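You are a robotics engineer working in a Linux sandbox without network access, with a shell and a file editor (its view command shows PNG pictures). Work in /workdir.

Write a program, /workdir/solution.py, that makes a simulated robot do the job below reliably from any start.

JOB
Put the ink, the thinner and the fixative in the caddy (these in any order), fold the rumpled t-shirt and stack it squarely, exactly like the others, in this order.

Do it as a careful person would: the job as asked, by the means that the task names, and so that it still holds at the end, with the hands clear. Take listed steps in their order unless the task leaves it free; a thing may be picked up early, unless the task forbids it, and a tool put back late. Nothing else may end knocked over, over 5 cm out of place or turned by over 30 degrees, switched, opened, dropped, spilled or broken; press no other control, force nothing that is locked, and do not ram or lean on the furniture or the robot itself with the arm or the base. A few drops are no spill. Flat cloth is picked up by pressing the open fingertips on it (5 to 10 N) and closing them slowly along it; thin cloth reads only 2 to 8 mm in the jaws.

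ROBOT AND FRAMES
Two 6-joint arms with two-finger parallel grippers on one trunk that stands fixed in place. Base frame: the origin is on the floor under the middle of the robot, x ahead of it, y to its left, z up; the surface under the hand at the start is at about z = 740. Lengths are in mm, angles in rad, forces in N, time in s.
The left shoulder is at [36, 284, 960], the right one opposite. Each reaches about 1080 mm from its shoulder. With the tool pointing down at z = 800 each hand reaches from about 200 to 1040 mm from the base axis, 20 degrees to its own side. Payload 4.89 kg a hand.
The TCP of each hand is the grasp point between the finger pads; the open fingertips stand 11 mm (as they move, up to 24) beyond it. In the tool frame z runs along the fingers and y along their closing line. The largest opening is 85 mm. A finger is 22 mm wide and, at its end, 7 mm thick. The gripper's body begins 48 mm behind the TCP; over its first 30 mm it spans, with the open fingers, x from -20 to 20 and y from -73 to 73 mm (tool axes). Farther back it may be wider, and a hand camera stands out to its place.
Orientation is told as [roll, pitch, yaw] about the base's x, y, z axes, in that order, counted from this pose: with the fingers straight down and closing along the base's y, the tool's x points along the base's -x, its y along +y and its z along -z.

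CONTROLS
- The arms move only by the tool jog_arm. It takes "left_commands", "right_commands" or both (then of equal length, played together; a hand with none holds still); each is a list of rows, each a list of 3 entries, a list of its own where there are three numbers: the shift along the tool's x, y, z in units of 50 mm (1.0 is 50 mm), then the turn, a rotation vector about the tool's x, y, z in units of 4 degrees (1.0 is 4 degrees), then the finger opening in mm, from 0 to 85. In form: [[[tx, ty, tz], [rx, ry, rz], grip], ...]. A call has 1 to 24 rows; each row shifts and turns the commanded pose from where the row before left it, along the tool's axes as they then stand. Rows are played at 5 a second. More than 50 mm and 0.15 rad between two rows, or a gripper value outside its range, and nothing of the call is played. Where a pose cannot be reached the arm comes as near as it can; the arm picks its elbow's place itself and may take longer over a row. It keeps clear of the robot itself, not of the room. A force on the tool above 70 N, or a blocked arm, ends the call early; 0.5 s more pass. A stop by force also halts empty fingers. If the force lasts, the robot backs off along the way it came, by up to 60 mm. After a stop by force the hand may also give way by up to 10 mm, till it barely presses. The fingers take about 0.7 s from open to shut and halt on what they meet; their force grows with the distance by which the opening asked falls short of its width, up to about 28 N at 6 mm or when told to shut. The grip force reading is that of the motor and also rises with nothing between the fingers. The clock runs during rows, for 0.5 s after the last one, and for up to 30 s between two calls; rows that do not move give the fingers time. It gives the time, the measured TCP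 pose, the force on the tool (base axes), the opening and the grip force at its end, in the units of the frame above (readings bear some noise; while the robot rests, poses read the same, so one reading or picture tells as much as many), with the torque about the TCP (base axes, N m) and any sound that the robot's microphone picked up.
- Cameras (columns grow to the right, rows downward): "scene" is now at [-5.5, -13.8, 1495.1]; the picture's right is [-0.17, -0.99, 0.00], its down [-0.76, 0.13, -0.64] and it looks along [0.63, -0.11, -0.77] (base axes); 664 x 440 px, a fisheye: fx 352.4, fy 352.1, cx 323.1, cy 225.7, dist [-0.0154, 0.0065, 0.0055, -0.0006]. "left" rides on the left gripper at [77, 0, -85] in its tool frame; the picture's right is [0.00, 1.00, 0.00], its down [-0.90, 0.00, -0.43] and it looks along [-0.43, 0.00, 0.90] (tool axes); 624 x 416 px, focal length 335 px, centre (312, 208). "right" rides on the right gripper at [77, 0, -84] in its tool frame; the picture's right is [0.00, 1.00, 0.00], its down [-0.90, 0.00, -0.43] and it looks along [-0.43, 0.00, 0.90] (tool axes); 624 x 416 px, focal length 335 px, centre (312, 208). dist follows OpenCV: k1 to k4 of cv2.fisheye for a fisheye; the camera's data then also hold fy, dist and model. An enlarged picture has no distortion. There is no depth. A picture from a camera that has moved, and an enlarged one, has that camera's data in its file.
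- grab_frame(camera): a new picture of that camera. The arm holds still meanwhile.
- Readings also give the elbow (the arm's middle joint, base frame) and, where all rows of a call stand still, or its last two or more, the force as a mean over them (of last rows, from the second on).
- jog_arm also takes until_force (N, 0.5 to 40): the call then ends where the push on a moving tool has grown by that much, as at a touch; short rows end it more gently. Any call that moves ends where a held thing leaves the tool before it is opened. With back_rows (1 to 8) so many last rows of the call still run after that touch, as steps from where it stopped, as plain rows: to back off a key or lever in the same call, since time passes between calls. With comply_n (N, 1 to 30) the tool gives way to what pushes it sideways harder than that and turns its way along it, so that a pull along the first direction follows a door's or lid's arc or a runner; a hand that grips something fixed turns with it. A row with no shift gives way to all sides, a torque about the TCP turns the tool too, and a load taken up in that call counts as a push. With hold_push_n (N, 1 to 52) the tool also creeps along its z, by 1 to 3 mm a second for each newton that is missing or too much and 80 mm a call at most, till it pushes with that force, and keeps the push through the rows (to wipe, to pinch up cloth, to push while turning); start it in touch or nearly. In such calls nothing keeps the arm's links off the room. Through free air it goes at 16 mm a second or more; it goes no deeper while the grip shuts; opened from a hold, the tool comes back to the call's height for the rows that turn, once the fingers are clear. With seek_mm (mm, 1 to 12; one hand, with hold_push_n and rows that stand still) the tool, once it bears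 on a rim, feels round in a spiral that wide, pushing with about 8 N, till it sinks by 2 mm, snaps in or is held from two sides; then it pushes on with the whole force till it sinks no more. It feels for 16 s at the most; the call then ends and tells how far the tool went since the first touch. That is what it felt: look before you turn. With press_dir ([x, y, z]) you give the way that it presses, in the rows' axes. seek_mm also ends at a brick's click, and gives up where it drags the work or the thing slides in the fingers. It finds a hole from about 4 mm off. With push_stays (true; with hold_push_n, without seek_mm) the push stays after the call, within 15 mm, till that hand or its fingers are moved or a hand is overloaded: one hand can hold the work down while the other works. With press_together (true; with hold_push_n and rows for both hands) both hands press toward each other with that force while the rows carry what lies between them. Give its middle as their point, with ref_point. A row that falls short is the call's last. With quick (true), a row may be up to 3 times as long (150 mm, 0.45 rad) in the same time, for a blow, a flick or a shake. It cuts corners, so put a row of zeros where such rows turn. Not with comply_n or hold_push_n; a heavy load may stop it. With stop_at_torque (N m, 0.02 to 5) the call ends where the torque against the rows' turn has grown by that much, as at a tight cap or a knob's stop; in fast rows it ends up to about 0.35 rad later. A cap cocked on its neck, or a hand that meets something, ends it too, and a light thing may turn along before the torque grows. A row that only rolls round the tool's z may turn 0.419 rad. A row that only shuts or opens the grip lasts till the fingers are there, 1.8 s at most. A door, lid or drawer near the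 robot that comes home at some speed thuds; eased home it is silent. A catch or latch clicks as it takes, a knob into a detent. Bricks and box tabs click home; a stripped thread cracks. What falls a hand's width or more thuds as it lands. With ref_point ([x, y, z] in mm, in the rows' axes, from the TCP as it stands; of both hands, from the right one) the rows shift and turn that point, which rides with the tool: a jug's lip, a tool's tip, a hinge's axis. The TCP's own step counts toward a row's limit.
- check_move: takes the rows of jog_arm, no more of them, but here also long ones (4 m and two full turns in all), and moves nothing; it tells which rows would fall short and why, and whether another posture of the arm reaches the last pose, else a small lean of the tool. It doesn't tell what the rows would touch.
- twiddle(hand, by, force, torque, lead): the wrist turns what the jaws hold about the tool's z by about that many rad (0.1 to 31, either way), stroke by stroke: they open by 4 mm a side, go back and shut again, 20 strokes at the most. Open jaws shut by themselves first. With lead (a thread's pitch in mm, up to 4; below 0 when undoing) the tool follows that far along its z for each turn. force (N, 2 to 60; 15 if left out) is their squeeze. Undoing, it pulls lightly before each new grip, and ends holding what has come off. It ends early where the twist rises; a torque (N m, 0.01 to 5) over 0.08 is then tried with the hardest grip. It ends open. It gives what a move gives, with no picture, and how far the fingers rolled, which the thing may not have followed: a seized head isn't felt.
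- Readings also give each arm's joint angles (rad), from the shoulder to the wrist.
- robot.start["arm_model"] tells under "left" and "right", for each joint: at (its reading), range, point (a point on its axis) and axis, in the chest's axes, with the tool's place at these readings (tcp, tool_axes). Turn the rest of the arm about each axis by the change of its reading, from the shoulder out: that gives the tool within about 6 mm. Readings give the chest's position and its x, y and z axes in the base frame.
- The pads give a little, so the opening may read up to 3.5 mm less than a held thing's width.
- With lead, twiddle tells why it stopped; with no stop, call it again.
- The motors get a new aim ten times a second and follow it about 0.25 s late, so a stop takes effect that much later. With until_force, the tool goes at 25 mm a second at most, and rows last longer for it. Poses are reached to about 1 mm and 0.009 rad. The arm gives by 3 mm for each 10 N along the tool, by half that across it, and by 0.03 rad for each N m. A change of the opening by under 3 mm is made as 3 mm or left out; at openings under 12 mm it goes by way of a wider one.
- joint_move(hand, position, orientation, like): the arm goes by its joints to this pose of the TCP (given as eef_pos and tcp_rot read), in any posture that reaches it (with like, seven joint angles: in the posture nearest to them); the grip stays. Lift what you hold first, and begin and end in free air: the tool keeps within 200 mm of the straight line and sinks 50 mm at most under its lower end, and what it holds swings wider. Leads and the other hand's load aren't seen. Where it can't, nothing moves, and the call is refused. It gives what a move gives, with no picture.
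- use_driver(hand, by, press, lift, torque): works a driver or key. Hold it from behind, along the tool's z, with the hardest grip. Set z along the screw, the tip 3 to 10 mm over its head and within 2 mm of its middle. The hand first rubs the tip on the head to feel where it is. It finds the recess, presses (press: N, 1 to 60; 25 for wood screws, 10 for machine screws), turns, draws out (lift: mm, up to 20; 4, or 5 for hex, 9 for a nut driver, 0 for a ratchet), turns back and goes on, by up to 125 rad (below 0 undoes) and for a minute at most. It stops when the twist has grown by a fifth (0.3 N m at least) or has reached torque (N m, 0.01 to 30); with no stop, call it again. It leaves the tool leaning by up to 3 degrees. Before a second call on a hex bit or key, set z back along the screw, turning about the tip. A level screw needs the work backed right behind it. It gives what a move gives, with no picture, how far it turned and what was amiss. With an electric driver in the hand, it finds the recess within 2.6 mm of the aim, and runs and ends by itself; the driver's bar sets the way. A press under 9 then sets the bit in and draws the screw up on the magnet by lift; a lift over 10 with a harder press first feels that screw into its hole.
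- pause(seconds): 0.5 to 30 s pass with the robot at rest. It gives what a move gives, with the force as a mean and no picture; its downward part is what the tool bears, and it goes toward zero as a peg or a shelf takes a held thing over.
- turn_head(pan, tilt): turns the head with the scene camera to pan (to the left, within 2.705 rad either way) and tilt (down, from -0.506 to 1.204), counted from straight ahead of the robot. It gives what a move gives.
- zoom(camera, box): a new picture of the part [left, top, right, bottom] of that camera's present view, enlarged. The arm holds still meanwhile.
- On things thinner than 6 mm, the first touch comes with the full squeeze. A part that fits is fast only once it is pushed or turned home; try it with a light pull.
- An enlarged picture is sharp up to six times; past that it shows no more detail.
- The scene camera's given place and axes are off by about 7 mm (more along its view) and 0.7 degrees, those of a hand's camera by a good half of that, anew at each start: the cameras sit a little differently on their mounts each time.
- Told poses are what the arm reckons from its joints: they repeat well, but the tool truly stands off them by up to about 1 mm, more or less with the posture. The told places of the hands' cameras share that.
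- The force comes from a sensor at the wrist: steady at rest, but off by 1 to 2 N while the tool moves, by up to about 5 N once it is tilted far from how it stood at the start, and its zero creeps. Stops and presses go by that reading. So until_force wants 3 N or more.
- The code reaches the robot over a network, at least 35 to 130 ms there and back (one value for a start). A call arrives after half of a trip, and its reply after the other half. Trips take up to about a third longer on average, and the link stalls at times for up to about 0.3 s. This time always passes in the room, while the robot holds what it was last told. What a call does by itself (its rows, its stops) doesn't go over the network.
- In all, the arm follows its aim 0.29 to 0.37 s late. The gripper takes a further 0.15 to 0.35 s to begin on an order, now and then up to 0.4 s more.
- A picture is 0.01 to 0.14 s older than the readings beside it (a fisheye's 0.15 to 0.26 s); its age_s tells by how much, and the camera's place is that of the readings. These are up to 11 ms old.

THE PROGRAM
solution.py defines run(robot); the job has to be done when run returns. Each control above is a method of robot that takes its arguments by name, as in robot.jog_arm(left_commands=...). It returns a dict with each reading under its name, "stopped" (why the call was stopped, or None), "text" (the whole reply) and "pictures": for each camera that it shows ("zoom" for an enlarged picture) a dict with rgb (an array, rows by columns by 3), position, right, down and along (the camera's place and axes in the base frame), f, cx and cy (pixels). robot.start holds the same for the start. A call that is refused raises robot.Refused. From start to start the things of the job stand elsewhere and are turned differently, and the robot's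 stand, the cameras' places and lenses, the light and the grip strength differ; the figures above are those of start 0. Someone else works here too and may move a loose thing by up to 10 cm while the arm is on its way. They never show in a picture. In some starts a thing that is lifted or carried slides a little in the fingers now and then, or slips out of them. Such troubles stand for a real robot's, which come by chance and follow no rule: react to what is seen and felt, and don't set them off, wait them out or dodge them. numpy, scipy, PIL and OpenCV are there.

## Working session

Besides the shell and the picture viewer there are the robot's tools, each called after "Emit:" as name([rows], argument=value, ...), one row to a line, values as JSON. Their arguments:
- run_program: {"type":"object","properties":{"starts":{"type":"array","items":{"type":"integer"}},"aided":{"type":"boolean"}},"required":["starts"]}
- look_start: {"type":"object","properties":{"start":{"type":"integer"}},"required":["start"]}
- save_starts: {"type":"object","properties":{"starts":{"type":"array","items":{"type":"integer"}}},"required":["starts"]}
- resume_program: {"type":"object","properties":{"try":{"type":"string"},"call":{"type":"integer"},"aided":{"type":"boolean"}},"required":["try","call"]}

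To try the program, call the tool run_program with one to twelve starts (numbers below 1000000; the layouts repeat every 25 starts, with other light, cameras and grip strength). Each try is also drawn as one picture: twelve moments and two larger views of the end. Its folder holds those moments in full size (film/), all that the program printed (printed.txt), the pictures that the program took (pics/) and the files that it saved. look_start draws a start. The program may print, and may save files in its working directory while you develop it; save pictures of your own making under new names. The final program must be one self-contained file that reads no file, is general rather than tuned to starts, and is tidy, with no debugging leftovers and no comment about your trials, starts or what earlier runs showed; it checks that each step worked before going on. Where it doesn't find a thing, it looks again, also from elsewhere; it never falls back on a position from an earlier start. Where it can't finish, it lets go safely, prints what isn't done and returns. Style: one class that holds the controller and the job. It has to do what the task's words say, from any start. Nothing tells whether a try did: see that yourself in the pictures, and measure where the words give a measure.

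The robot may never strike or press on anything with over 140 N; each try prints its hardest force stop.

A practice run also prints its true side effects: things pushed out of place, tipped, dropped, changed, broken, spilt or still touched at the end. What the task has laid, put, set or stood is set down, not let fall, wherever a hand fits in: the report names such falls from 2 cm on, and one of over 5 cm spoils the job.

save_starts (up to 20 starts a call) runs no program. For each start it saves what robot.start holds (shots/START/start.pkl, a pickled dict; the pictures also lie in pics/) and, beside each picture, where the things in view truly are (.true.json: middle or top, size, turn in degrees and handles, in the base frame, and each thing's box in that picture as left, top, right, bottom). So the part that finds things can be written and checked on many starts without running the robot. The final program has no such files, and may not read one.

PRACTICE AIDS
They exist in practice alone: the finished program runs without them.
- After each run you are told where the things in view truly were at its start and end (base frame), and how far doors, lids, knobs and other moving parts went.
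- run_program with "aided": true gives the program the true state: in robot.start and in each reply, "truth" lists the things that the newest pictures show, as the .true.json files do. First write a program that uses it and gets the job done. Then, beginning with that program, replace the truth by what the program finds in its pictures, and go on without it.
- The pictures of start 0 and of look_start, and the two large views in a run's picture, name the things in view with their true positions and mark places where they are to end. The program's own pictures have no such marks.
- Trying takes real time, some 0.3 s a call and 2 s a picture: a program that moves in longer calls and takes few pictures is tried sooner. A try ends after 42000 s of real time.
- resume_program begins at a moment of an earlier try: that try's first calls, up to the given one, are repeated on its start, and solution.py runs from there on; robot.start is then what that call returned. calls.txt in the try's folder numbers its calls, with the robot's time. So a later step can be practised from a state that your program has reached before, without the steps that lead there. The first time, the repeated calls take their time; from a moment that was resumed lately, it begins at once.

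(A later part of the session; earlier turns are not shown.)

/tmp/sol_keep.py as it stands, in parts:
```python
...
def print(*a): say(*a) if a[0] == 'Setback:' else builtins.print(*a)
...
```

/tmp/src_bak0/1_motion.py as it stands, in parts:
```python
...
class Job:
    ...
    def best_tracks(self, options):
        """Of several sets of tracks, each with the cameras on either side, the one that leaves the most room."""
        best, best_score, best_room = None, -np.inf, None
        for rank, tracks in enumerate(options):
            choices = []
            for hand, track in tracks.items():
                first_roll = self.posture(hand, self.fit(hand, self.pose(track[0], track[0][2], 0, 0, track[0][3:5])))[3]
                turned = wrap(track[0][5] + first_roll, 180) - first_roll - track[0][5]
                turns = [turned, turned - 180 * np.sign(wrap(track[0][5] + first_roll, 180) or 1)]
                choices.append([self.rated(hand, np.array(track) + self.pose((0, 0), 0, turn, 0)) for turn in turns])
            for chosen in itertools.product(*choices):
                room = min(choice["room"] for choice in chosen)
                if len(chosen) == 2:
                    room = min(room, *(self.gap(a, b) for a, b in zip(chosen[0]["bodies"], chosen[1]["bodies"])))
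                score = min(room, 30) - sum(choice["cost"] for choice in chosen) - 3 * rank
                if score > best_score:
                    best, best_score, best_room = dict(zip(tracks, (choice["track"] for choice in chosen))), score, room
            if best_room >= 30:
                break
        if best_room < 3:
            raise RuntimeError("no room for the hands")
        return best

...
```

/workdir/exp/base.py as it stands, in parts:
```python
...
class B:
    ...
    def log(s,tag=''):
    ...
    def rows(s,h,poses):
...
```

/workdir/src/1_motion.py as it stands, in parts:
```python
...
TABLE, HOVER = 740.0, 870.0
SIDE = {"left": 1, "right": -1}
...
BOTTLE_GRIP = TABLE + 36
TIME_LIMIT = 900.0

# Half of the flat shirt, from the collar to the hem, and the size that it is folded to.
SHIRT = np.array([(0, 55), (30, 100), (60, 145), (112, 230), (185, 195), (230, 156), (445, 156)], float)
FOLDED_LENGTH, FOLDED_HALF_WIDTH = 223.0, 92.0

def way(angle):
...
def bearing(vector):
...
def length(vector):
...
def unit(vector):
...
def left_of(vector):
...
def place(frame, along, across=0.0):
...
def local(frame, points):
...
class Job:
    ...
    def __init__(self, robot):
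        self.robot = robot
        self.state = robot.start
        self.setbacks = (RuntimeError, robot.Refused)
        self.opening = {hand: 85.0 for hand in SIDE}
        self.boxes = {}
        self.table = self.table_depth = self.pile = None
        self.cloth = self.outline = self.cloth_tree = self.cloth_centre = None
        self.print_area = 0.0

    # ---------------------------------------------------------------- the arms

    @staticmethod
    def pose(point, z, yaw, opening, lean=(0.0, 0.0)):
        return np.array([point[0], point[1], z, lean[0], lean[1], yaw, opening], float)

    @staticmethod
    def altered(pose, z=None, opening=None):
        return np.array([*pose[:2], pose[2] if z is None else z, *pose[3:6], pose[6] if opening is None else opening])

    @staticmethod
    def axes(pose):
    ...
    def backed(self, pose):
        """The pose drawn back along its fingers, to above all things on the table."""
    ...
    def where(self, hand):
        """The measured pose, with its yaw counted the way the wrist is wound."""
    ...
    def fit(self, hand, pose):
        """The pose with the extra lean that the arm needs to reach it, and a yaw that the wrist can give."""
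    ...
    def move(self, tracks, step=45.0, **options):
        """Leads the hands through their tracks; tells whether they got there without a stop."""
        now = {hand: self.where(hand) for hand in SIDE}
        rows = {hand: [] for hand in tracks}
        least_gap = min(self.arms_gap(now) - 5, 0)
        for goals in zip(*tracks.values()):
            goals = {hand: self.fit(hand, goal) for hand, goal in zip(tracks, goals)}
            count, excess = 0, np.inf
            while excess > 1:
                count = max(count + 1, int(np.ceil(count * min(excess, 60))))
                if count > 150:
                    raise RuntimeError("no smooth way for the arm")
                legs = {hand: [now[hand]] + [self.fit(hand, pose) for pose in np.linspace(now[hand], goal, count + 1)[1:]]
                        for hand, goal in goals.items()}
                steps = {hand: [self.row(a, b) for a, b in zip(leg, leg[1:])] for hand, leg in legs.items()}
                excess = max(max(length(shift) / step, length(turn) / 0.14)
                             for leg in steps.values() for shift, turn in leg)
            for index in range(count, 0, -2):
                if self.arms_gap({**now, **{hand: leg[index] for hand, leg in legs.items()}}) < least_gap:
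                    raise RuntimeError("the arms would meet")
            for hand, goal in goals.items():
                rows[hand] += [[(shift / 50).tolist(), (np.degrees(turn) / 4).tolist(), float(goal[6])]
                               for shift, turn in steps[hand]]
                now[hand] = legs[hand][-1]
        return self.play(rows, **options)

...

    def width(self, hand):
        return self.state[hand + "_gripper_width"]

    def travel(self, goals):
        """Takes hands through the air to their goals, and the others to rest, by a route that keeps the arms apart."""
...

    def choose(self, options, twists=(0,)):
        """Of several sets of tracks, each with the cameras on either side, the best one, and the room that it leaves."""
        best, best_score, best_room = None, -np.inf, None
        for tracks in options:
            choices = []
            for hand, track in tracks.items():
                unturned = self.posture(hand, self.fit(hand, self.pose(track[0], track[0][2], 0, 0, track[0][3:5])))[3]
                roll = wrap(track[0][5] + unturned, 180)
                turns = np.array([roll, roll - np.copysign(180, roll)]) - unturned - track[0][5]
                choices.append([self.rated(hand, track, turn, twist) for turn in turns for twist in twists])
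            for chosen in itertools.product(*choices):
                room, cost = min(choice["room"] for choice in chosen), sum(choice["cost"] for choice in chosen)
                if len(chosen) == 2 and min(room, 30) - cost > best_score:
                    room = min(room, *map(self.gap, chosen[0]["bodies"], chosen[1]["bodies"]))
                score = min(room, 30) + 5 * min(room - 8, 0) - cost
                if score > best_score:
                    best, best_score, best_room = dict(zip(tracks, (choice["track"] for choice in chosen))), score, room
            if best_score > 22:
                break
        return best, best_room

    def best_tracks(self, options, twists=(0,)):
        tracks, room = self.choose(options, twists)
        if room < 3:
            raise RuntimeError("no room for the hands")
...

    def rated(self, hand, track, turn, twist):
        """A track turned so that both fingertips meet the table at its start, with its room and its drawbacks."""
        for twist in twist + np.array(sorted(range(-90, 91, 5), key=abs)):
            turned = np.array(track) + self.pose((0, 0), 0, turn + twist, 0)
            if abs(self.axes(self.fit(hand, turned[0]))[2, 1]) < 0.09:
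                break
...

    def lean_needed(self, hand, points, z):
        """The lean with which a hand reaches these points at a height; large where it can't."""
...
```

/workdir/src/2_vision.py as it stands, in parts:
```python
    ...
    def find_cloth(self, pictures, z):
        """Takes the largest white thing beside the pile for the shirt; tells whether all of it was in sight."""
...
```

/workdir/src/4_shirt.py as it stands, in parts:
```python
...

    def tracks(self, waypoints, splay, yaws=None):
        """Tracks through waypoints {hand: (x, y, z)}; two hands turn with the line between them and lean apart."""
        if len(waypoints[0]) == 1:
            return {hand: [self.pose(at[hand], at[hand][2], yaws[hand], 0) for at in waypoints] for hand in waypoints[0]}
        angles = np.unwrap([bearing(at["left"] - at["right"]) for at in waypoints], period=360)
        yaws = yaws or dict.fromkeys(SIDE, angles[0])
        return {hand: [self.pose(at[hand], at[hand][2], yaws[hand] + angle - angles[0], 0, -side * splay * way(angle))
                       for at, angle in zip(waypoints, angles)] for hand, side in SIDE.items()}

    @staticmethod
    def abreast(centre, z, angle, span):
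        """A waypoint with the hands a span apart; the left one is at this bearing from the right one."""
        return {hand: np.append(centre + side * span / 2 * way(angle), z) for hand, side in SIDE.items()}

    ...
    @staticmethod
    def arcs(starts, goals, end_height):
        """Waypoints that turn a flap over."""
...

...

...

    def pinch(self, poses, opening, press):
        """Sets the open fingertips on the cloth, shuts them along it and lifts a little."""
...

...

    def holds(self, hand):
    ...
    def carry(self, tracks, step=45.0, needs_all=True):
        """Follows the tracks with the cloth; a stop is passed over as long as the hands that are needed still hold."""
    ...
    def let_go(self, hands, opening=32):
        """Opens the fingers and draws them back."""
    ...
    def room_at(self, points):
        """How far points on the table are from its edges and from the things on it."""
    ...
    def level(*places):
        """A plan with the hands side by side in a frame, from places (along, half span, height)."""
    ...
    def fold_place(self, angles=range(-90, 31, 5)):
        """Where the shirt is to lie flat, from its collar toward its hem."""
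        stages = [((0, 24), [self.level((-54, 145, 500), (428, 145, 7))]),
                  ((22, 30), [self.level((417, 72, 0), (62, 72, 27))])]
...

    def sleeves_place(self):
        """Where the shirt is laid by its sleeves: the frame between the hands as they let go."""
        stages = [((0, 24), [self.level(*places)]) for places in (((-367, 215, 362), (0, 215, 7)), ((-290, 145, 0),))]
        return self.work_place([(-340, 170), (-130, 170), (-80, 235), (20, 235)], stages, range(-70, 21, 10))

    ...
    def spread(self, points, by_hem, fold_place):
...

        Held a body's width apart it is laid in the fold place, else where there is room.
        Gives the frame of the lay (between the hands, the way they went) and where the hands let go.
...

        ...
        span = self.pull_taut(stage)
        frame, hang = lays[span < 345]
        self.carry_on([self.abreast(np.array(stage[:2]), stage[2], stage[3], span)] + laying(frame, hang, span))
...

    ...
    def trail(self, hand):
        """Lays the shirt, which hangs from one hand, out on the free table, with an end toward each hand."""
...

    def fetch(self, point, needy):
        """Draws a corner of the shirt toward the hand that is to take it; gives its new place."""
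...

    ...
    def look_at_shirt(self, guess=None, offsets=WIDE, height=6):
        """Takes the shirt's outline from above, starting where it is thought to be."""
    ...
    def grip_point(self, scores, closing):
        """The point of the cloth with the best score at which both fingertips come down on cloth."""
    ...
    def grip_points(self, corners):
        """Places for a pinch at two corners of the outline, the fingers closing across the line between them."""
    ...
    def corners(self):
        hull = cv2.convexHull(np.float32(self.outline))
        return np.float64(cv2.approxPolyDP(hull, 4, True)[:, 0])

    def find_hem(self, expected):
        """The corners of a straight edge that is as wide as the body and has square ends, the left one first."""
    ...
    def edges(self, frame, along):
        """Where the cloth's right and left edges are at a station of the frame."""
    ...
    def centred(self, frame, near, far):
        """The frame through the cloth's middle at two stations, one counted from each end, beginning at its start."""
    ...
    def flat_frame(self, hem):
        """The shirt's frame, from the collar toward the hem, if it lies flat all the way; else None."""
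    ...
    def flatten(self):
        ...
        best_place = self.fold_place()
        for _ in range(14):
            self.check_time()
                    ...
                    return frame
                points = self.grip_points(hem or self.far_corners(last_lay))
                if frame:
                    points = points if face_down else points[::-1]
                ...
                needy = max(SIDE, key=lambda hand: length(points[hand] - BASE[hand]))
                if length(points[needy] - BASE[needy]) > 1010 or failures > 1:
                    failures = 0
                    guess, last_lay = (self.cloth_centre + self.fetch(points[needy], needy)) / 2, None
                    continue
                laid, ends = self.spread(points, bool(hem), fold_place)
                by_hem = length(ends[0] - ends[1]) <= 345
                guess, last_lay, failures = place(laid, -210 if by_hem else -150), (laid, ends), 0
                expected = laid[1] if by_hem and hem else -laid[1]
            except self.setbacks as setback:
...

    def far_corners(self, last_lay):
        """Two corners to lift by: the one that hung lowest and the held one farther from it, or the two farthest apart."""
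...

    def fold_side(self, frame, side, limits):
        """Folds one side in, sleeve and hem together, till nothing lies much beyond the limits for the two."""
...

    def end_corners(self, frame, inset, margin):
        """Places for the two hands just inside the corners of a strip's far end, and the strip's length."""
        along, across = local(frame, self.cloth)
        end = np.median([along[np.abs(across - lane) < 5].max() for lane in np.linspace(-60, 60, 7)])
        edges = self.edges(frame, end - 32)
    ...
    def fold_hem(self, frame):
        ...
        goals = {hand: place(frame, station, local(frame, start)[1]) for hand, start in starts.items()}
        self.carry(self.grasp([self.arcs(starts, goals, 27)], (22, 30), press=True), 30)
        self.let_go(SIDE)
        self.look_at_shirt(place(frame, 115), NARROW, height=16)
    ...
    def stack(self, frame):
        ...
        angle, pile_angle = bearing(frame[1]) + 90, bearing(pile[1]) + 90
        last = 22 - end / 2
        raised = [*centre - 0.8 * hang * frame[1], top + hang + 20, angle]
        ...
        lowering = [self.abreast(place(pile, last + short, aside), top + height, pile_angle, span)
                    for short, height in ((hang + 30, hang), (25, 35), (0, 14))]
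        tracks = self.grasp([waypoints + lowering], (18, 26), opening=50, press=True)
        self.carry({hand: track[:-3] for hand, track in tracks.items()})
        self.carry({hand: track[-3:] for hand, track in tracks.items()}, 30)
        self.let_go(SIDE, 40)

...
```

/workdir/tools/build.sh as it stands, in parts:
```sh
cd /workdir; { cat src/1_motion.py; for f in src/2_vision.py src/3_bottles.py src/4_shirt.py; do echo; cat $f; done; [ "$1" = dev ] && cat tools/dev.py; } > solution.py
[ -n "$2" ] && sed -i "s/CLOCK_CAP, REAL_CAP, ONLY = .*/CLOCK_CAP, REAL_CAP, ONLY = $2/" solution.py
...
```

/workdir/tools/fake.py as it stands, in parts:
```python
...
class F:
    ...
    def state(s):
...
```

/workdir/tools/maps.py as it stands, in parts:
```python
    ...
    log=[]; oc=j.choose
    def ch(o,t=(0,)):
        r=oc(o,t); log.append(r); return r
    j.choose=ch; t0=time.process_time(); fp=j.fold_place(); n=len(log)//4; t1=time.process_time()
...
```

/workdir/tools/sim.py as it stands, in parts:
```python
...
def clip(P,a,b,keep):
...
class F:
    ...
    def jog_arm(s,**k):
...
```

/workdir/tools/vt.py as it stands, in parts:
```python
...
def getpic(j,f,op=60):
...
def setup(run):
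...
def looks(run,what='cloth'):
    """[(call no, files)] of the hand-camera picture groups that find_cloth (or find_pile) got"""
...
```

View /workdir/view/m.png

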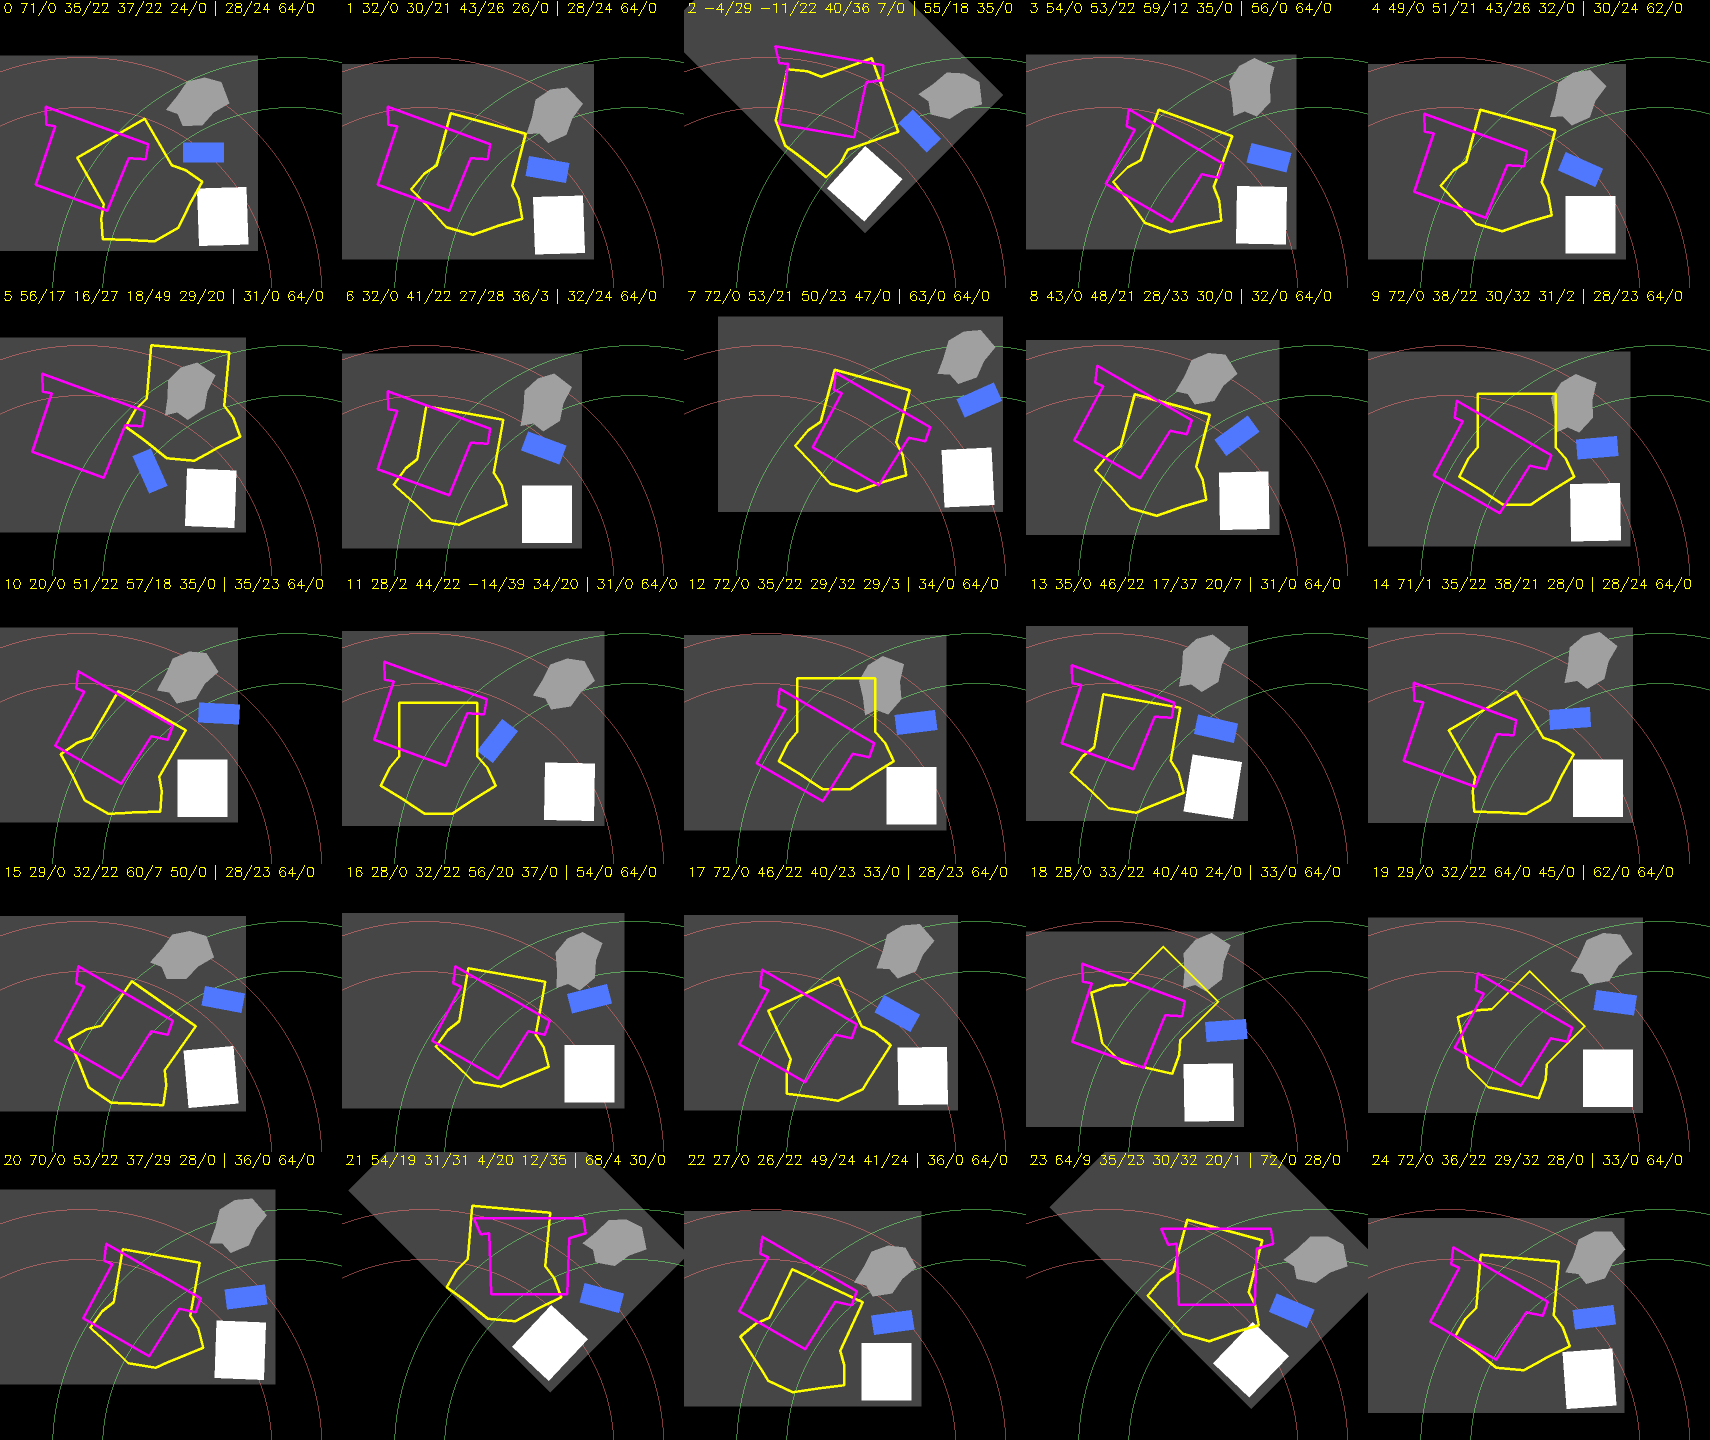

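```bash
cd /workdir && for s in 78 79 81 82 84 85 88 91 97; do echo $s $(grep "stack/carry\|fold_hem/carry" runs/011_start$s/log.txt | sed -n '1p;$p' | sed 's/t=[^ ]* r=[^ ]* //; s/  */ /g' | cut -c1-150); done; for s in 78 79 81 82 84 85 88 91 97; do echo $s $(grep "fold_side/carry" runs/011_start$s/log.txt | grep -o "F\[[^]]*\]"); done; cat tools/sim.py | head -110 | cut -c1-220
```

```text
78 130 fold_hem/carry n16 | l [ 451 259 766 -7 -21 -108] F[-0.9 -1.3 -0.3] w6.8 g11 | r [418 155 768 7 21 72] F[0.6 0.4 2. ] w3.6 g24 147 stack/carry n13 | l [ 293 -130 797 0 -18 -90] F[ 1.8 -2.4 2.5] w6.8 g17 | r [ 294 -263 795 -3 16 90] F[2.3 0.8 3.5] w8.3 g24
79 129 fold_hem/carry n16 | l [ 458 323 767 -8 -20 -112] F[ 1.6 -0.5 1.2] w4.5 g23 | r [ 414 217 766 9 20 -113] F[-0.3 0.8 0.8] w2.6 g23 gap36 146 stack/carry n13 | l [264 -62 794 1 -18 -90] F[ 2.9 -0.4 2.9] w7.7 g15 | r [ 261 -209 796 -4 14 90] F[1.6 0.7 3.2] w7.7 g15
81 130 fold_hem/carry n16 | l [465 293 768 3 -22 -83] F[1.2 0. 1.6] w2.4 g44 | r [481 169 766 -2 22 97] F[1.4 0. 0.6] w5.6 g5 148 stack/carry n13 | l [274 -2 796 0 -26 -90] F[ 4.6 -2.2 6.3] w7.7 g23 | r [ 273 -124 795 0 25 -90] F[3.3 2.2 2.9] w6.7 g33
82 143 fold_hem/carry n16 | l [ 553 139 768 -5 -21 -105] F[ 0.8 -1. 1.6] w6.8 g29 | r [523 25 767 6 21 75] F[ 0. -0.1 1. ] w2.8 g34 160 stack/carry n14 | l [ 393 -322 796 1 -18 -87] F[ 3.3 -0.4 5.2] w7.6 g26 | r [ 399 -453 794 0 18 92] F[ 1.6 -1.2 3.6] w7.6 g24
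84 168 fold_hem/carry n16 | l [495 247 767 -1 -22 -93] F[-1. -0.6 0.7] w4.9 g37 | r [487 111 766 2 22 87] F[ 0.1 -0.2 0.5] w3.8 g36 185 stack/carry n13 | l [266 -88 795 0 -18 -90] F[ 2. -1.3 4.2] w5.6 g37 | r [ 265 -224 796 -5 15 90] F[2.6 1.4 4.6] w8.4 g32
85 147 fold_hem/carry n15 | l [ 484 359 769 -14 -17 -130] F[1. 1.7 0.9] w6.3 g31 | r [ 400 261 768 14 17 -114] F[0.2 0.2 0.4] w6.7 g15 gap57 164 stack/carry n13 | l [315 10 797 0 -18 -90] F[3.6 0.6 3.9] w6.7 g43 | r [ 315 -126 795 0 18 90] F[1.6 0.6 2.5] w8.1 g16
88 129 fold_hem/carry n16 | l [472 345 767 5 -22 -78] F[-0.7 0.1 0.8] w3.8 g31 | r [ 501 211 768 -5 21 -108] F[ 0.5 -0.1 -0.3] w3.2 g30 146 stack/carry n13 | l [ 333 87 795 -2 -18 -100] F[1.6 0. 4.1] w8.3 g14 | r [ 310 -39 796 3 18 -100] F[ 1.8 -0.3 1.3] w6.7 g27 gap30
91 129 fold_hem/carry n16 | l [ 488 288 769 -16 -15 -136] F[-0.6 -0.2 0.8] w4.8 g36 | r [401 204 766 16 15 43] F[-0.9 -0.1 -0.5] w3.8 g36 146 stack/carry n13 | l [ 309 -139 797 1 -18 -88] F[ 2.1 -0.2 2.7] w8.3 g11 | r [ 317 -275 794 0 18 92] F[0.8 1.1 1.8] w7.0 g24
97 145 fold_hem/carry n16 | l [ 472 388 766 -9 -19 -116] F[0.4 0.7 0. ] w3.8 g10 | r [ 411 263 767 9 20 -116] F[-0.3 0.3 1.3] w3.1 g31 gap59 162 stack/carry n13 | l [262 20 796 0 -18 -90] F[1.5 0.2 2.1] w7.3 g16 | r [ 260 -135 796 0 18 90] F[0.5 0.9 3.2] w7.7 g14
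78 F[ 1.4 -0.5 -0.3] F[-0.3 0. 0.6] F[ 1.3 0.2 -0.1] F[0.1 0.5 1. ]
79 F[0. 0.2 1.2] F[-0.2 0.1 0.7] F[0.1 0.3 1.2] F[-1.1 0.6 1.2]
81 F[ 0.2 -0.2 1.4] F[ 0.5 0.4 -0.4] F[ 0.6 -0.1 1.2] F[0.2 1. 2.1]
82 F[ 0.4 -0.4 0.5] F[-0.5 0.5 -0.4] F[0.4 0. 1.1] F[-0.8 -0.8 -0.2]
84 F[-0.4 -0.1 1.2] F[-0.5 -0.3 -0.1] F[0.1 1. 2.3] F[-0.9 -0.7 0.9]
85 F[0.4 1.4 1. ] F[-0.2 -1.2 0.7] F[-0.7 1.2 1.4] F[-0.4 -0.1 0.5]
88 F[-0.1 -0.9 1.4] F[ 0.3 -0.1 0.4] F[-0.6 -0.1 0.8] F[0. 0.3 0.6]
91 F[-0.4 0.5 0. ] F[ 0.6 0.3 -0.5] F[-0.2 0.3 0.6] F[0.1 0.2 0.7]
97 F[-0.2 0. -0.5] F[-0.5 0. 0.4] F[0.5 0.6 0.5] F[-0.7 0.6 0.9]
"""fake robot: python3 tools/sim.py [-v] STARTS   (toy renderer and toy cloth; checks rows, reach, gaps, code paths)"""
import os,sys
exec(open('/workdir/tools/vt.py').read()); os.chdir('/tmp')
G={}; exec(open('/workdir/exp/base.py').read(),G); ik,rpy,links,gap=G['ik'],G['rpy'],G['links'],G['gap']
V='-v' in sys.argv
HEAP=np.array([(78,-100),(122,-23),(95,40),(40,85),(-30,80),(-100,82),(-85,35),(-110,-10),(-60,-70),(10,-75)],float)
SLV=np.array([(15,222),(-50,195),(-45,160),(-290,152),(-290,-152),(-65,-160),(-45,-225),(15,-215)],float)
FLAT=np.vstack([SHIRT,(SHIRT*[1,-1])[::-1]])
def put(frame,P): return np.array([place(frame,a,b) for a,b in P])
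def clip(P,a,b,keep):
    n=left_of(unit(b-a)); n=n*np.sign((keep-a)@n); out=[]
    for p,q in zip(P,np.roll(P,-1,0)):
        u,v=(p-a)@n,(q-a)@n
        if u>=0: out.append(p)
        if u*v<0: out.append(p+(q-p)*u/(u-v))
    return np.array(out)
class F:
    class Refused(Exception): pass
    def __init__(s,i):
        s.start=load(i); s.r={k:v for k,v in s.start.items() if k!='pictures'}; T=truth(i); s.n=0; s.head=(0,.9); s.pics=0; s.active=0
        p=T.get('folded white t-shirt') or dict(centre={6:[345,-70],14:[400,-170],16:[410,-240],22:[370,-60]}.get(i%25,[392,-210]),yaw=-90)
        if i%25==12: p=dict(centre=[370,-160],yaw=-90)
        s.pile=(np.array(p['centre'][:2],float),way(p['yaw']+90)); s.cad=(np.array(T['caddy']['centre'][:2]),way(T['caddy']['yaw']))
        ax=way(-45. if i%25 in(2,21,23) else 0.); s.tab=(s.pile[0]-145*ax-150*left_of(ax),ax); s.bot={n:np.array(T[n]['centre'][:2]) for n in BOTTLE_HUES}
        o=T['painted t-shirt']; c=np.array(o['centre'][:2]); s.cloth=put((c,unit(np.array(o['neck'][:2])-c)),HEAP); s.st='heap'; s.held={}; s.top=0; s.worst=999; s.lean=0; s.room=999
    def tip(s,h): return np.array(s.r[h+'_eef_pos'])+24*rpy(s.r[h+'_tcp_rot'])[:,2]
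    def turn_head(s,pan,tilt): s.head=(pan,tilt); return dict(s.r,stopped=None)
    def grab_frame(s,camera):
        s.pics+=1
        if camera=='scene':
            p,t=s.head; al=np.array([np.cos(p)*np.cos(t),np.sin(p)*np.cos(t),-np.sin(t)]); ri=np.array([np.sin(p),-np.cos(p),0]); P=dict(position=np.array([-5,-14,1495.]),right=ri,along=al,down=np.cross(al,ri),f=300,cx=3
        else:
            Rm=rpy(s.r[camera+'_tcp_rot']); P=dict(position=np.array(s.r[camera+'_eef_pos'])+Rm@[77,0,-85],right=Rm@[0,1,0],down=Rm@[-.902,0,-.432],along=Rm@[-.432,0,.902],f=335,cx=312,cy=208); im=np.full((416,624,3),170
        def draw(pts,zs,col):
            Q=np.array([[*q,z] for z in zs for q in pts]); c,r,d=Job.project(P,Q)
            if d.min()<20: return
            uv=np.int32(np.stack([c,r],1)*8); cv2.fillPoly(im,[cv2.convexHull(uv) if len(zs)>1 else uv],col,cv2.LINE_AA,3)
        rect=lambda f,a0,a1,b0,b1:put(f,[(a0,b0),(a1,b0),(a1,b1),(a0,b1)])
        for a in range(-200,800,100):
            for b in range(-200,1600,100): draw(rect(s.tab,a-3,a+(103 if a<700 else 100),b-3,b+103),[740],(110,110,110) if a>=0 and b>=0 else (90,90,90))
        for b in range(0,1400,100): draw(rect(s.tab,-3,3,b,b+100),[740],(170,120,70))
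        for a in range(0,800,100): draw(rect(s.tab,a,a+100,-3,3),[740],(170,120,70))
        if s.cloth is not None: draw(s.cloth,[746],(210,210,210))
        draw(rect(s.pile,-107,107,-91,91),[760,778],(215,215,215)); t=np.arange(0,181,15.)
        draw(put(s.pile,way(t-90)*56-[11,0]),[778],(240,110,130)); draw(put(s.pile,way(t+90)*52-[11,0]),[778],(60,110,220))
        draw(rect(s.cad,-80,80,-37,37),[740,775],(20,80,120))
        for n,col in zip(BOTTLE_HUES,((200,25,85),(200,165,20),(20,65,190))):
            if n not in s.held.values(): draw(s.bot[n]+15*way(np.arange(0,360,20.)),[765,795],col); draw(s.bot[n]+9*way(np.arange(0,360,20.)),[795,814],(30,30,30))
        return {'pictures':{camera:dict(P,rgb=im)}}
    def jog_arm(s,**k):
        r=s.r=dict(s.r,stopped=None); s.n+=1; H=[h for h in SIDE if h+'_commands' in k]; n=len(k[H[0]+'_commands']); assert 0<n<=24 and all(len(k[h+'_commands'])==n for h in H); bad=set(); t0=r['clock']
        if 'until_force' in k and len(H)==2:
            k=dict(k,**{h+'_commands':[[np.array(t)/8,np.array(w)/8,g] for t,w,g in k[h+'_commands'] for _ in range(8)] for h in H}); n*=8
        for i in range(n):
            for h in H:
                t,w,g=k[h+'_commands'][i]; assert np.linalg.norm(t)<=1 and np.linalg.norm(w)*np.radians(4)<=.15 and 0<=g<=85,(t,w,g)
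                Rm=rpy(r[h+'_tcp_rot']); p=np.array(r[h+'_eef_pos'])+Rm@np.array(t)*50; Rm=Rm@Rotation.from_rotvec(np.array(w)*np.radians(4)).as_matrix(); q,sp=ik(h,p,Rm)
                jump=abs(q[6]-r[h+'_joint angles'][6])
                if (sp<3 or abs(q[6])>3.03 or jump>1 or q[3]>2.85 or not .25<q[5]<2.9) and h not in bad: bad.add(h); print('   !! call',s.n,h,'reach',p,round(sp),q,s.st)
                r[h+'_eef_pos']=p.round(1).tolist(); r[h+'_tcp_rot']=Rotation.from_matrix(Rm@DOWN).as_euler('xyz').round(3).tolist(); r[h+'_joint angles']=q.tolist()
                tp=s.tip(h)
                if tp[2]<760: s.lean=max(s.lean,np.degrees(np.arccos(min(1,-Rm[2,2]))))
                if g==0 and h not in s.held and r[h+'_gripper_width']>0:
                    b=[m for m in s.bot if length(s.bot[m]-tp[:2])<9 and tp[2]<790]
                    if b: s.held[h]=b[0]
                    elif tp[2]<765 and cv2.pointPolygonTest(np.float32(s.cloth),tuple(tp[:2]),True)>3: s.held[h]='cloth'; s.__dict__.setdefault('p0',{})[h]=tp[:2]; s.top=0
                r[h+'_gripper_width']=g if g or h not in s.held else 3. if s.held[h]=='cloth' else 29.6
                if h in s.held: s.top=max(s.top,tp[2])
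            r['clock']=round(r['clock']+(.2 if 'until_force' not in k else max(.2,np.linalg.norm(t)*2)),1)
            rel={h:s.held.pop(h) for h in H if h in s.held and k[h+'_commands'][i][2]>0}
            if rel: s.release(rel)
            gg=gap(*[links(h,r[h+'_eef_pos'],rpy(r[h+'_tcp_rot'])) for h in SIDE])
            if gg<s.worst:
                import inspect; s.worst=gg; s.at=('/'.join(f.function for f in inspect.stack(0)[2:7][::-1]),i,n,[s.tip(h).round() for h in SIDE])
            if 'until_force' in k and len(s.held)==2 and length(s.tip('left')-s.tip('right'))>(440 if s.st=='heap' else 310): r['stopped']='touch'; break
        r['clock']=round(r['clock']+.6+(1 if not any(np.any(x[0]) for h in H for x in k[h+'_commands']) else 0),1)
        if 'cloth' in s.held.values(): s.active+=r['clock']-t0
        return r
    def release(s,rel):
        e={h:s.tip(h)[:2] for h in rel}
        for h,m in rel.items():
            if m!='cloth': s.bot[m]=e[h]; return
        if V: print('   release',s.st,e,round(s.top),s.r['clock'])
        if len(e)==1:
            h=next(iter(e)); i=np.argmin(length(s.cloth-s.p0[h])); s.cloth[i]+=e[h]-s.p0[h]; return
        f=((e['left']+e['right'])/2,-left_of(unit(e['left']-e['right'])))
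        if s.st=='heap': s.st,s.cloth='sleeves',put(f,SLV); s.lay1=f
        elif s.st=='sleeves': s.st,s.cloth='flat',put(f,FLAT-[428,0]); s.collar=place(f,-410); s.lay2=f
        elif s.top>950: s.st,s.cloth='done',None; s.end=np.array(local(s.pile,f[0])),wrap(bearing(f[1])-bearing(s.pile[1]))
        else: s.cloth=clip(s.cloth,*[(e[h]+s.p0[h])/2 for h in SIDE],s.collar); s.st='folding'
class J(Job):
    def best_tracks(s,options,twists=(0,)):
        try: t=super().best_tracks(options,twists)
        except RuntimeError:
            for o in options[:1+2*V]:
                B={h:[s.body(h,s.fit(h,p)) for p in o[h]] for h in o}; print('    gaps',[round(s.gap(a,b)) for a,b in zip(*B.values())] if len(o)==2 else '',[[round(s.headroom(b)) for b in B[h]] for h in o])
            if V: print(np.hstack([[s.fit(h,p)[:6] for p in options[0][h]] for h in o]).round())
            raise
        pass; B={h:[s.body(h,s.fit(h,p)) for p in t[h]] for h in t}
        room=min([s.headroom(b) for h in t for b in B[h]]+([s.gap(a,b) for a,b in zip(*B.values())] if len(t)==2 else [])); un=[round(max(abs(s.fit(h,p)[5]-p[5]) for p in t[h])) for h in t]
        if V or room<15 or max(un)>20: print('   plan',s.robot.st,'room',round(room),'unwound',un,{h:t[h][0].round() for h in t} if V else '')
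        return t
    def recover(s,e):
        import traceback; print('   ',traceback.format_exc().strip().split('\n')[-7:][::2],s.robot.st); s.fails=getattr(s,'fails',0)+1
        if s.fails>0: raise TimeoutError()
        super().recover(e)
for i in [int(a) for a in sys.argv[1:] if a!='-v']:
    f=F(i); t0=time.process_time(); J(f).run(); g=lambda n:getattr(f,n,None)
    print(i,f.st,'calls',f.n,'pics',f.pics,'clock',f.r['clock'],'held',round(f.active),'gap',round(f.worst),'lean',round(f.lean),'cpu',round(time.process_time()-t0),'lay1',g('lay1') and (f.lay1[0].round(),round(bearing(f
    if f.worst<20: print('      worst',f.at)
```

```bash
cd /workdir && cp -r src /tmp/src_011 && python3 - <<'E'
import re
def sub(f,old,new):
    s=open(f).read(); assert s.count(old)==1,(f,old,s.count(old)); open(f,'w').write(s.replace(old,new))
def cut(f,a,b,new):
    s=open(f).read(); i=s.index(a); k=s.index(b,i); open(f,'w').write(s[:i]+new+s[k:])
M,S='src/1_motion.py','src/4_shirt.py'
sub(M,"FOLDED_LENGTH, FOLDED_HALF_WIDTH = 223.0, 92.0","FOLDED_LENGTH, FOLDED_HALF_WIDTH, HEM_HALF_WIDTH = 223.0, 93.0, 88.0")
sub(M,"self.setbacks = (RuntimeError, robot.Refused)","self.setbacks = (RuntimeError, ValueError, robot.Refused)")
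sub(M,'''        rows = {hand: [] for hand in tracks}
''','''        rows, aims = {hand: [] for hand in tracks}, []
''')
cut(M,"            for hand, goal in goals.items():\n                rows[hand] +=","    def width(",'''            aims += list(zip(*legs.values()))[1:]
            for hand, goal in goals.items():
                rows[hand] += [[(shift / 50).tolist(), (np.degrees(turn) / 4).tolist(), float(goal[6])]
                               for shift, turn in steps[hand]]
                now[hand] = legs[hand][-1]
        for first in range(0, len(aims), 24):
            self.play({hand: rows[hand][first:first + 24] for hand in rows}, **options)
            misses = [length(self.where(hand)[:3] - aim[:3]) for hand, aim in zip(rows, aims[:first + 24][-1])]
            if self.state["stopped"] or max(misses) > 20:
                return False
        return True

    def play(self, rows, **options):
        self.state = self.robot.jog_arm(**{hand + "_commands": rows[hand] for hand in rows}, **options)
        self.opening.update({hand: rows[hand][-1][2] for hand in rows})

    def fingers(self, hands, opening, rows=1, **options):
        self.play({hand: [[[0, 0, 0], [0, 0, 0], float(opening)]] * rows for hand in hands}, **options)

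''')
sub(M,"tells whether they got there without a stop.","tells whether they got there.")
sub(M,"def choose(self, options, twists=(0,)):","def choose(self, options, twists=(0,), mirrored=False):")
sub(M,"self.rated(hand, track, turn, twist) for turn","self.rated(hand, track, turn, twist, mirrored) for turn")
sub(M,'''room, cost = min(choice["room"] for choice in chosen), sum(choice["cost"] for choice in chosen)
''','''room = min(choice["room"] for choice in chosen)
                cost = sum(choice["cost"] for choice in chosen) + ONE_HAND_COST * (len(options[0]) - len(chosen))
''')
sub(M,'''    def best_tracks(self, options, twists=(0,)):
        tracks, room = self.choose(options, twists)''','''    def best_tracks(self, options, twists=(0,), mirrored=False):
        tracks, room = self.choose(options, twists, mirrored)''')
sub(M,'''    def rated(self, hand, track, turn, twist):
        """A track turned so that both fingertips meet the table at its start, with its room and its drawbacks."""
        for twist in twist + np.array(sorted(range(-90, 91, 5), key=abs)):
            turned = np.array(track) + self.pose((0, 0), 0, turn + twist, 0)
''','''    def rated(self, hand, track, turn, twist, mirrored):
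        """A track twisted so that both fingertips meet the table at its start, with its room and its drawbacks.

        Where the cloth is turned over on the way, the twist is mirrored with it.
        """
        turned, shares = np.array(track), np.linspace(1, -1 if mirrored else 1, len(track))
        for twist in twist + np.array(sorted(range(-90, 91, 5), key=abs)):
            turned[:, 5] = np.array(track)[:, 5] + turn + twist * shares
''')
sub(M,"TIME_LIMIT = 900.0\n","TIME_LIMIT = 900.0\nONE_HAND_COST = 25.0\nROLL = 35.0\n")

cut(S,"    def tracks(","    @staticmethod\n    def abreast",'''    def tracks(self, waypoints, splay, yaws=None):
        """Tracks through waypoints {hand: (x, y, z) and perhaps a lean}.

        Two hands turn with the line between them, and lean apart by the splay.
        """
        pair = len(waypoints[0]) == 2
        angles = np.unwrap([bearing(at["left"] - at["right"]) if pair else 0 for at in waypoints], period=360)
        yaws = yaws or dict.fromkeys(SIDE, angles[0])
        return {hand: [self.pose(at[hand], at[hand][2], yaws[hand] + angle - angles[0], 0,
                                 np.append(at[hand], [0, 0])[3:5] - pair * SIDE[hand] * splay * way(angle))
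                       for at, angle in zip(waypoints, angles)] for hand in waypoints[0]}

''')
cut(S,"    def arcs(","    def pinch(",'''    def arcs(starts, goals, end_height, roll=0.0):
        """Waypoints that turn a flap over, the fingers rolling with it by some degrees."""
        def on_arc(start, goal, angle):
            share = (1 - np.cos(angle)) / 2
            height = end_height * angle / np.pi + max(0.3 * length(goal - start), 32) * np.sin(angle)
            return np.array([*start + share * (goal - start), TABLE + height, *share * roll * unit(start - goal)])

        return [{hand: on_arc(starts[hand], goals[hand], angle) for hand in starts}
                for angle in np.linspace(0, np.pi, 7)]

    def grasp(self, plans, splays=(0, 12, 24), yaw=None, opening=36, press=False, mirrored=False):
        """Pinches the cloth at the first waypoint of the plan that suits the hands best; gives the tracks from there."""
        yaws = None if yaw is None else dict.fromkeys(SIDE, yaw)
        options = [self.tracks(plan, splay, yaws) for splay in splays for plan in plans
                   if len(plan[0]) == 2 or not splay]
        tracks = self.best_tracks(options, (0,) if splays[0] else (0, -40, 40), mirrored)
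        empty = {hand: self.fit(hand, track[0]) for hand, track in tracks.items()}
        self.travel({hand: self.altered(self.backed(pose), opening=opening) for hand, pose in empty.items()})
        for attempt in range(3):
            self.pinch(empty, opening, press or attempt > 0)
            empty = {hand: pose + self.pose(7 * unit(self.cloth_centre - pose[:2]), 0, 0, 0)
                     for hand, pose in empty.items() if not self.holds(hand)}
            if not empty:
                return {hand: track[1:] for hand, track in tracks.items()}
        raise RuntimeError("the pinch doesn't take")

''')
sub(S,"self.level((-54, 145, 500), (428, 145, 7))","self.level((-54, 145, 540), (428, 145, 7))")
sub(S,"""        stages = [((0, 24), [self.level(*places)]) for places in (((-367, 215, 362), (0, 215, 7)), ((-290, 145, 0),))]
""","""        stages = [((0,), [self.level((-367, 235, 490), (0, 235, 7))]), ((0, 24), [self.level((-290, 145, 0))])]
""")
sub(S,"""        Held a body's width apart it is laid in the fold place, else where there is room.""","""        Held by the hem it is laid in the fold place, else where there is most room.""")
sub(S,"lays[span < 345]","lays[by_hem and span < 345]")
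sub(S,"    def fetch(self, point, needy):",'''    def move_clear(self, point, z, yaw):
        """Takes the shirt at one point, with the hand that suits it, and trails it out."""
        plans = [[{hand: np.append(point, z)}] for hand in SIDE]
        self.trail(*self.grasp(plans, yaw=yaw, press=z > TABLE))

    def start_afresh(self):
        """Moves the shirt clear by the corner that is easiest to take."""
        corners = self.corners()
        lean = np.min([self.lean_needed(hand, corners, TABLE) for hand in SIDE], axis=0)
        ease = np.minimum(self.room_at(corners), 120) - 3 * lean + 0.2 * length(corners - self.cloth_centre)
        outward = unit(corners[ease.argmax()] - self.cloth_centre)
        point = self.grip_point(-length(self.cloth - corners[ease.argmax()]), left_of(outward))
        self.move_clear(point, TABLE, bearing(outward))

    def fetch(self, point, needy):''')
sub(S,"""                points = self.grip_points(hem or self.far_corners(last_lay))
""","""                if failures > 1:
                    guess, expected, last_lay, failures = None, None, None, 0
                    self.start_afresh()
                    continue
                points = self.grip_points(hem or self.far_corners(last_lay))
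""")
sub(S,""" > 1010 or failures > 1:
                    failures = 0
""",""" > 1010:
""")
sub(S,"by_hem = length(ends[0] - ends[1]) <= 345","by_hem = bool(hem) and length(ends[0] - ends[1]) <= 345")
sub(S,"expected = laid[1] if by_hem and hem else -laid[1]","expected = laid[1] if by_hem else -laid[1]")
sub(S,"for _ in range(14):","for _ in range(20):")
cut(S,"    def fold_side(","    def end_corners(",'''    def collar_lane(self, frame):
        """How far the collar's middle, between its two tips, lies to the left of the frame's axis."""
        along, across = local(frame, self.cloth)
        lanes = np.arange(-90, 91, 2.0)
        rim = np.array([along[np.abs(across - lane) < 2].min(initial=along.min() + 45) for lane in lanes])
        tips = np.minimum(rim[:-10] + rim[10:] - 2 * rim[5:-5], 12)
        return lanes[29:-29][ndimage.gaussian_filter1d(tips[:-48] + tips[48:], 1.5).argmax()]

    def fold_side(self, frame, side, limit, other_half):
        """Folds one side in, sleeve and hem together if both hands can, till nothing lies much beyond the limit.

        The other edge is this far from the middle at the hem. Gives the frame in which the shirt then lies.
        """
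        for _ in range(5):
            collar = place(frame, local(frame, self.cloth)[0].min(), self.collar_lane(frame))
            frame = collar, unit(place(frame, 400, self.edges(frame, 400)[int(side < 0)] + side * other_half) - collar)
            along, across = local(frame, self.cloth)
            across = across * side
            starts, goals = [], []
            for part, scores, crease, slack in ((along < 260, across - 0.35 * np.abs(along - 125), limit, 24),
                                                (along > 330, across + along, HEM_HALF_WIDTH, 18))[::ORDER]:
                if (across[part] > crease + 30).any():
                    starts.append(self.grip_point(scores - 1000 * ~part, left_of(frame[1])))
                    station, offset = local(frame, starts[-1])
                    goals.append(place(frame, station, side * (2 * crease + slack) - offset))
            if not starts:
                return frame
            plans = [self.arcs(dict(zip(hands, starts)), dict(zip(hands, goals)), 16 + ROLL / 5, ROLL)
                     for count in range(len(starts), 0, -1) for hands in itertools.permutations(SIDE, count)][SKIP_PAIRS * (len(starts) - 1):]
            tracks = self.grasp(plans, yaw=bearing(frame[1]), mirrored=True)
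            self.carry(tracks, 30, needs_all=False)
            self.let_go(tracks)
            self.look_at_shirt(place(frame, 220), height=10)
        raise RuntimeError("a side doesn't stay folded")

    def fold_sides(self, frame):
        """Folds the flat shirt to a strip; gives the strip's frame."""
        first = -1 if length(place(frame, 220, -150)) < length(place(frame, 220, 150)) else 1
        frame = self.fold_side(frame, first, FOLDED_HALF_WIDTH, np.ptp(self.edges(frame, 400)) / 2)
        excess = first * self.edges(frame, 120)[int(first > 0)] - FOLDED_HALF_WIDTH
        frame = self.fold_side(frame, -first, FOLDED_HALF_WIDTH - np.clip(0.4 * excess, -6, 6), HEM_HALF_WIDTH)
        frame = self.centred(frame, 90, 50)
        along, across = local(frame, self.cloth)
        if np.abs(across).max() > FOLDED_HALF_WIDTH + 30 or along.max() < 400:
            raise RuntimeError("the sides aren't folded straight")
        return frame

''')
sub(S,"along[np.abs(across - lane) < 5].max() for","along[np.abs(across - lane) < 5].max(initial=0) for")
sub(S,"""        self.carry(self.grasp([self.arcs(starts, goals, 27)], (22, 30), press=True), 30)
""","""        plans = [self.arcs(starts, goals, 29 + roll / 5, roll) for roll in (ROLL, ROLL / 2)]
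        self.carry(self.grasp(plans, (22, 30), press=True, mirrored=True), 30)
""")
sub(S,"last = 22 - end / 2","last = 46 - end / 2")
sub(S,"((hang + 30, hang), (25, 35), (0, 14))","((hang + 30, hang), (25, 45), (0, 28))")
sub(S,"opening=50, press=True)","opening=50, press=True, mirrored=True)")
sub(S,"self.let_go(SIDE, 40)","self.let_go(SIDE, 34)")
sub(M,"ROLL = 35.0\n","ROLL = 35.0\nORDER, SKIP_PAIRS = 1, 0\n")
E
sed -i 's/def best_tracks(s,options,twists=(0,)):/def best_tracks(s,options,*A):/; s/super().best_tracks(options,twists)/super().best_tracks(options,*A)/' tools/sim.py
sed -i 's/def ch(o,t=(0,)):/def ch(o,*t):/; s/r=oc(o,t)/r=oc(o,*t)/' tools/maps.py
cat > /tmp/col.py <<'E'
exec(open('/workdir/tools/vt.py').read())
for st in (78,79,81,82,84,85,88,91):
    run=f'011_start{st}'; j,T=setup(run); n=0; fl=[]
    for l in open(f'/workdir/runs/{run}/log.txt'):
        if l[0].isdigit(): n=int(l.split()[0])
        if l.startswith('   flat_frame (('): fl.append(n)
    out=[]
    for i,(n,F) in enumerate([x for x in looks(run) if x[0]>=fl[-1]][:4]):
        j.find_cloth([getpic(j,f) for f in F],746)
        if i==0: fr=j.flat_frame(j.find_hem(None))
        out.append(j.collar_lane(fr))
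    print(st,out)
E
python3 /tmp/col.py | sed 's/np.float64//g'
```

```text
78 [(2.0), (-2.0), (6.0), (2.0)]
79 [(-8.0), (-8.0), (-2.0), (-2.0)]
81 [(10.0), (8.0), (8.0), (2.0)]
82 [(16.0), (12.0), (26.0), (0.0)]
84 [(2.0), (-4.0), (10.0), (8.0)]
85 [(-22.0), (-20.0), (-16.0), (-14.0)]
88 [(8.0), (-4.0), (6.0), (-8.0)]
91 [(6.0), (4.0), (10.0), (6.0)]
```

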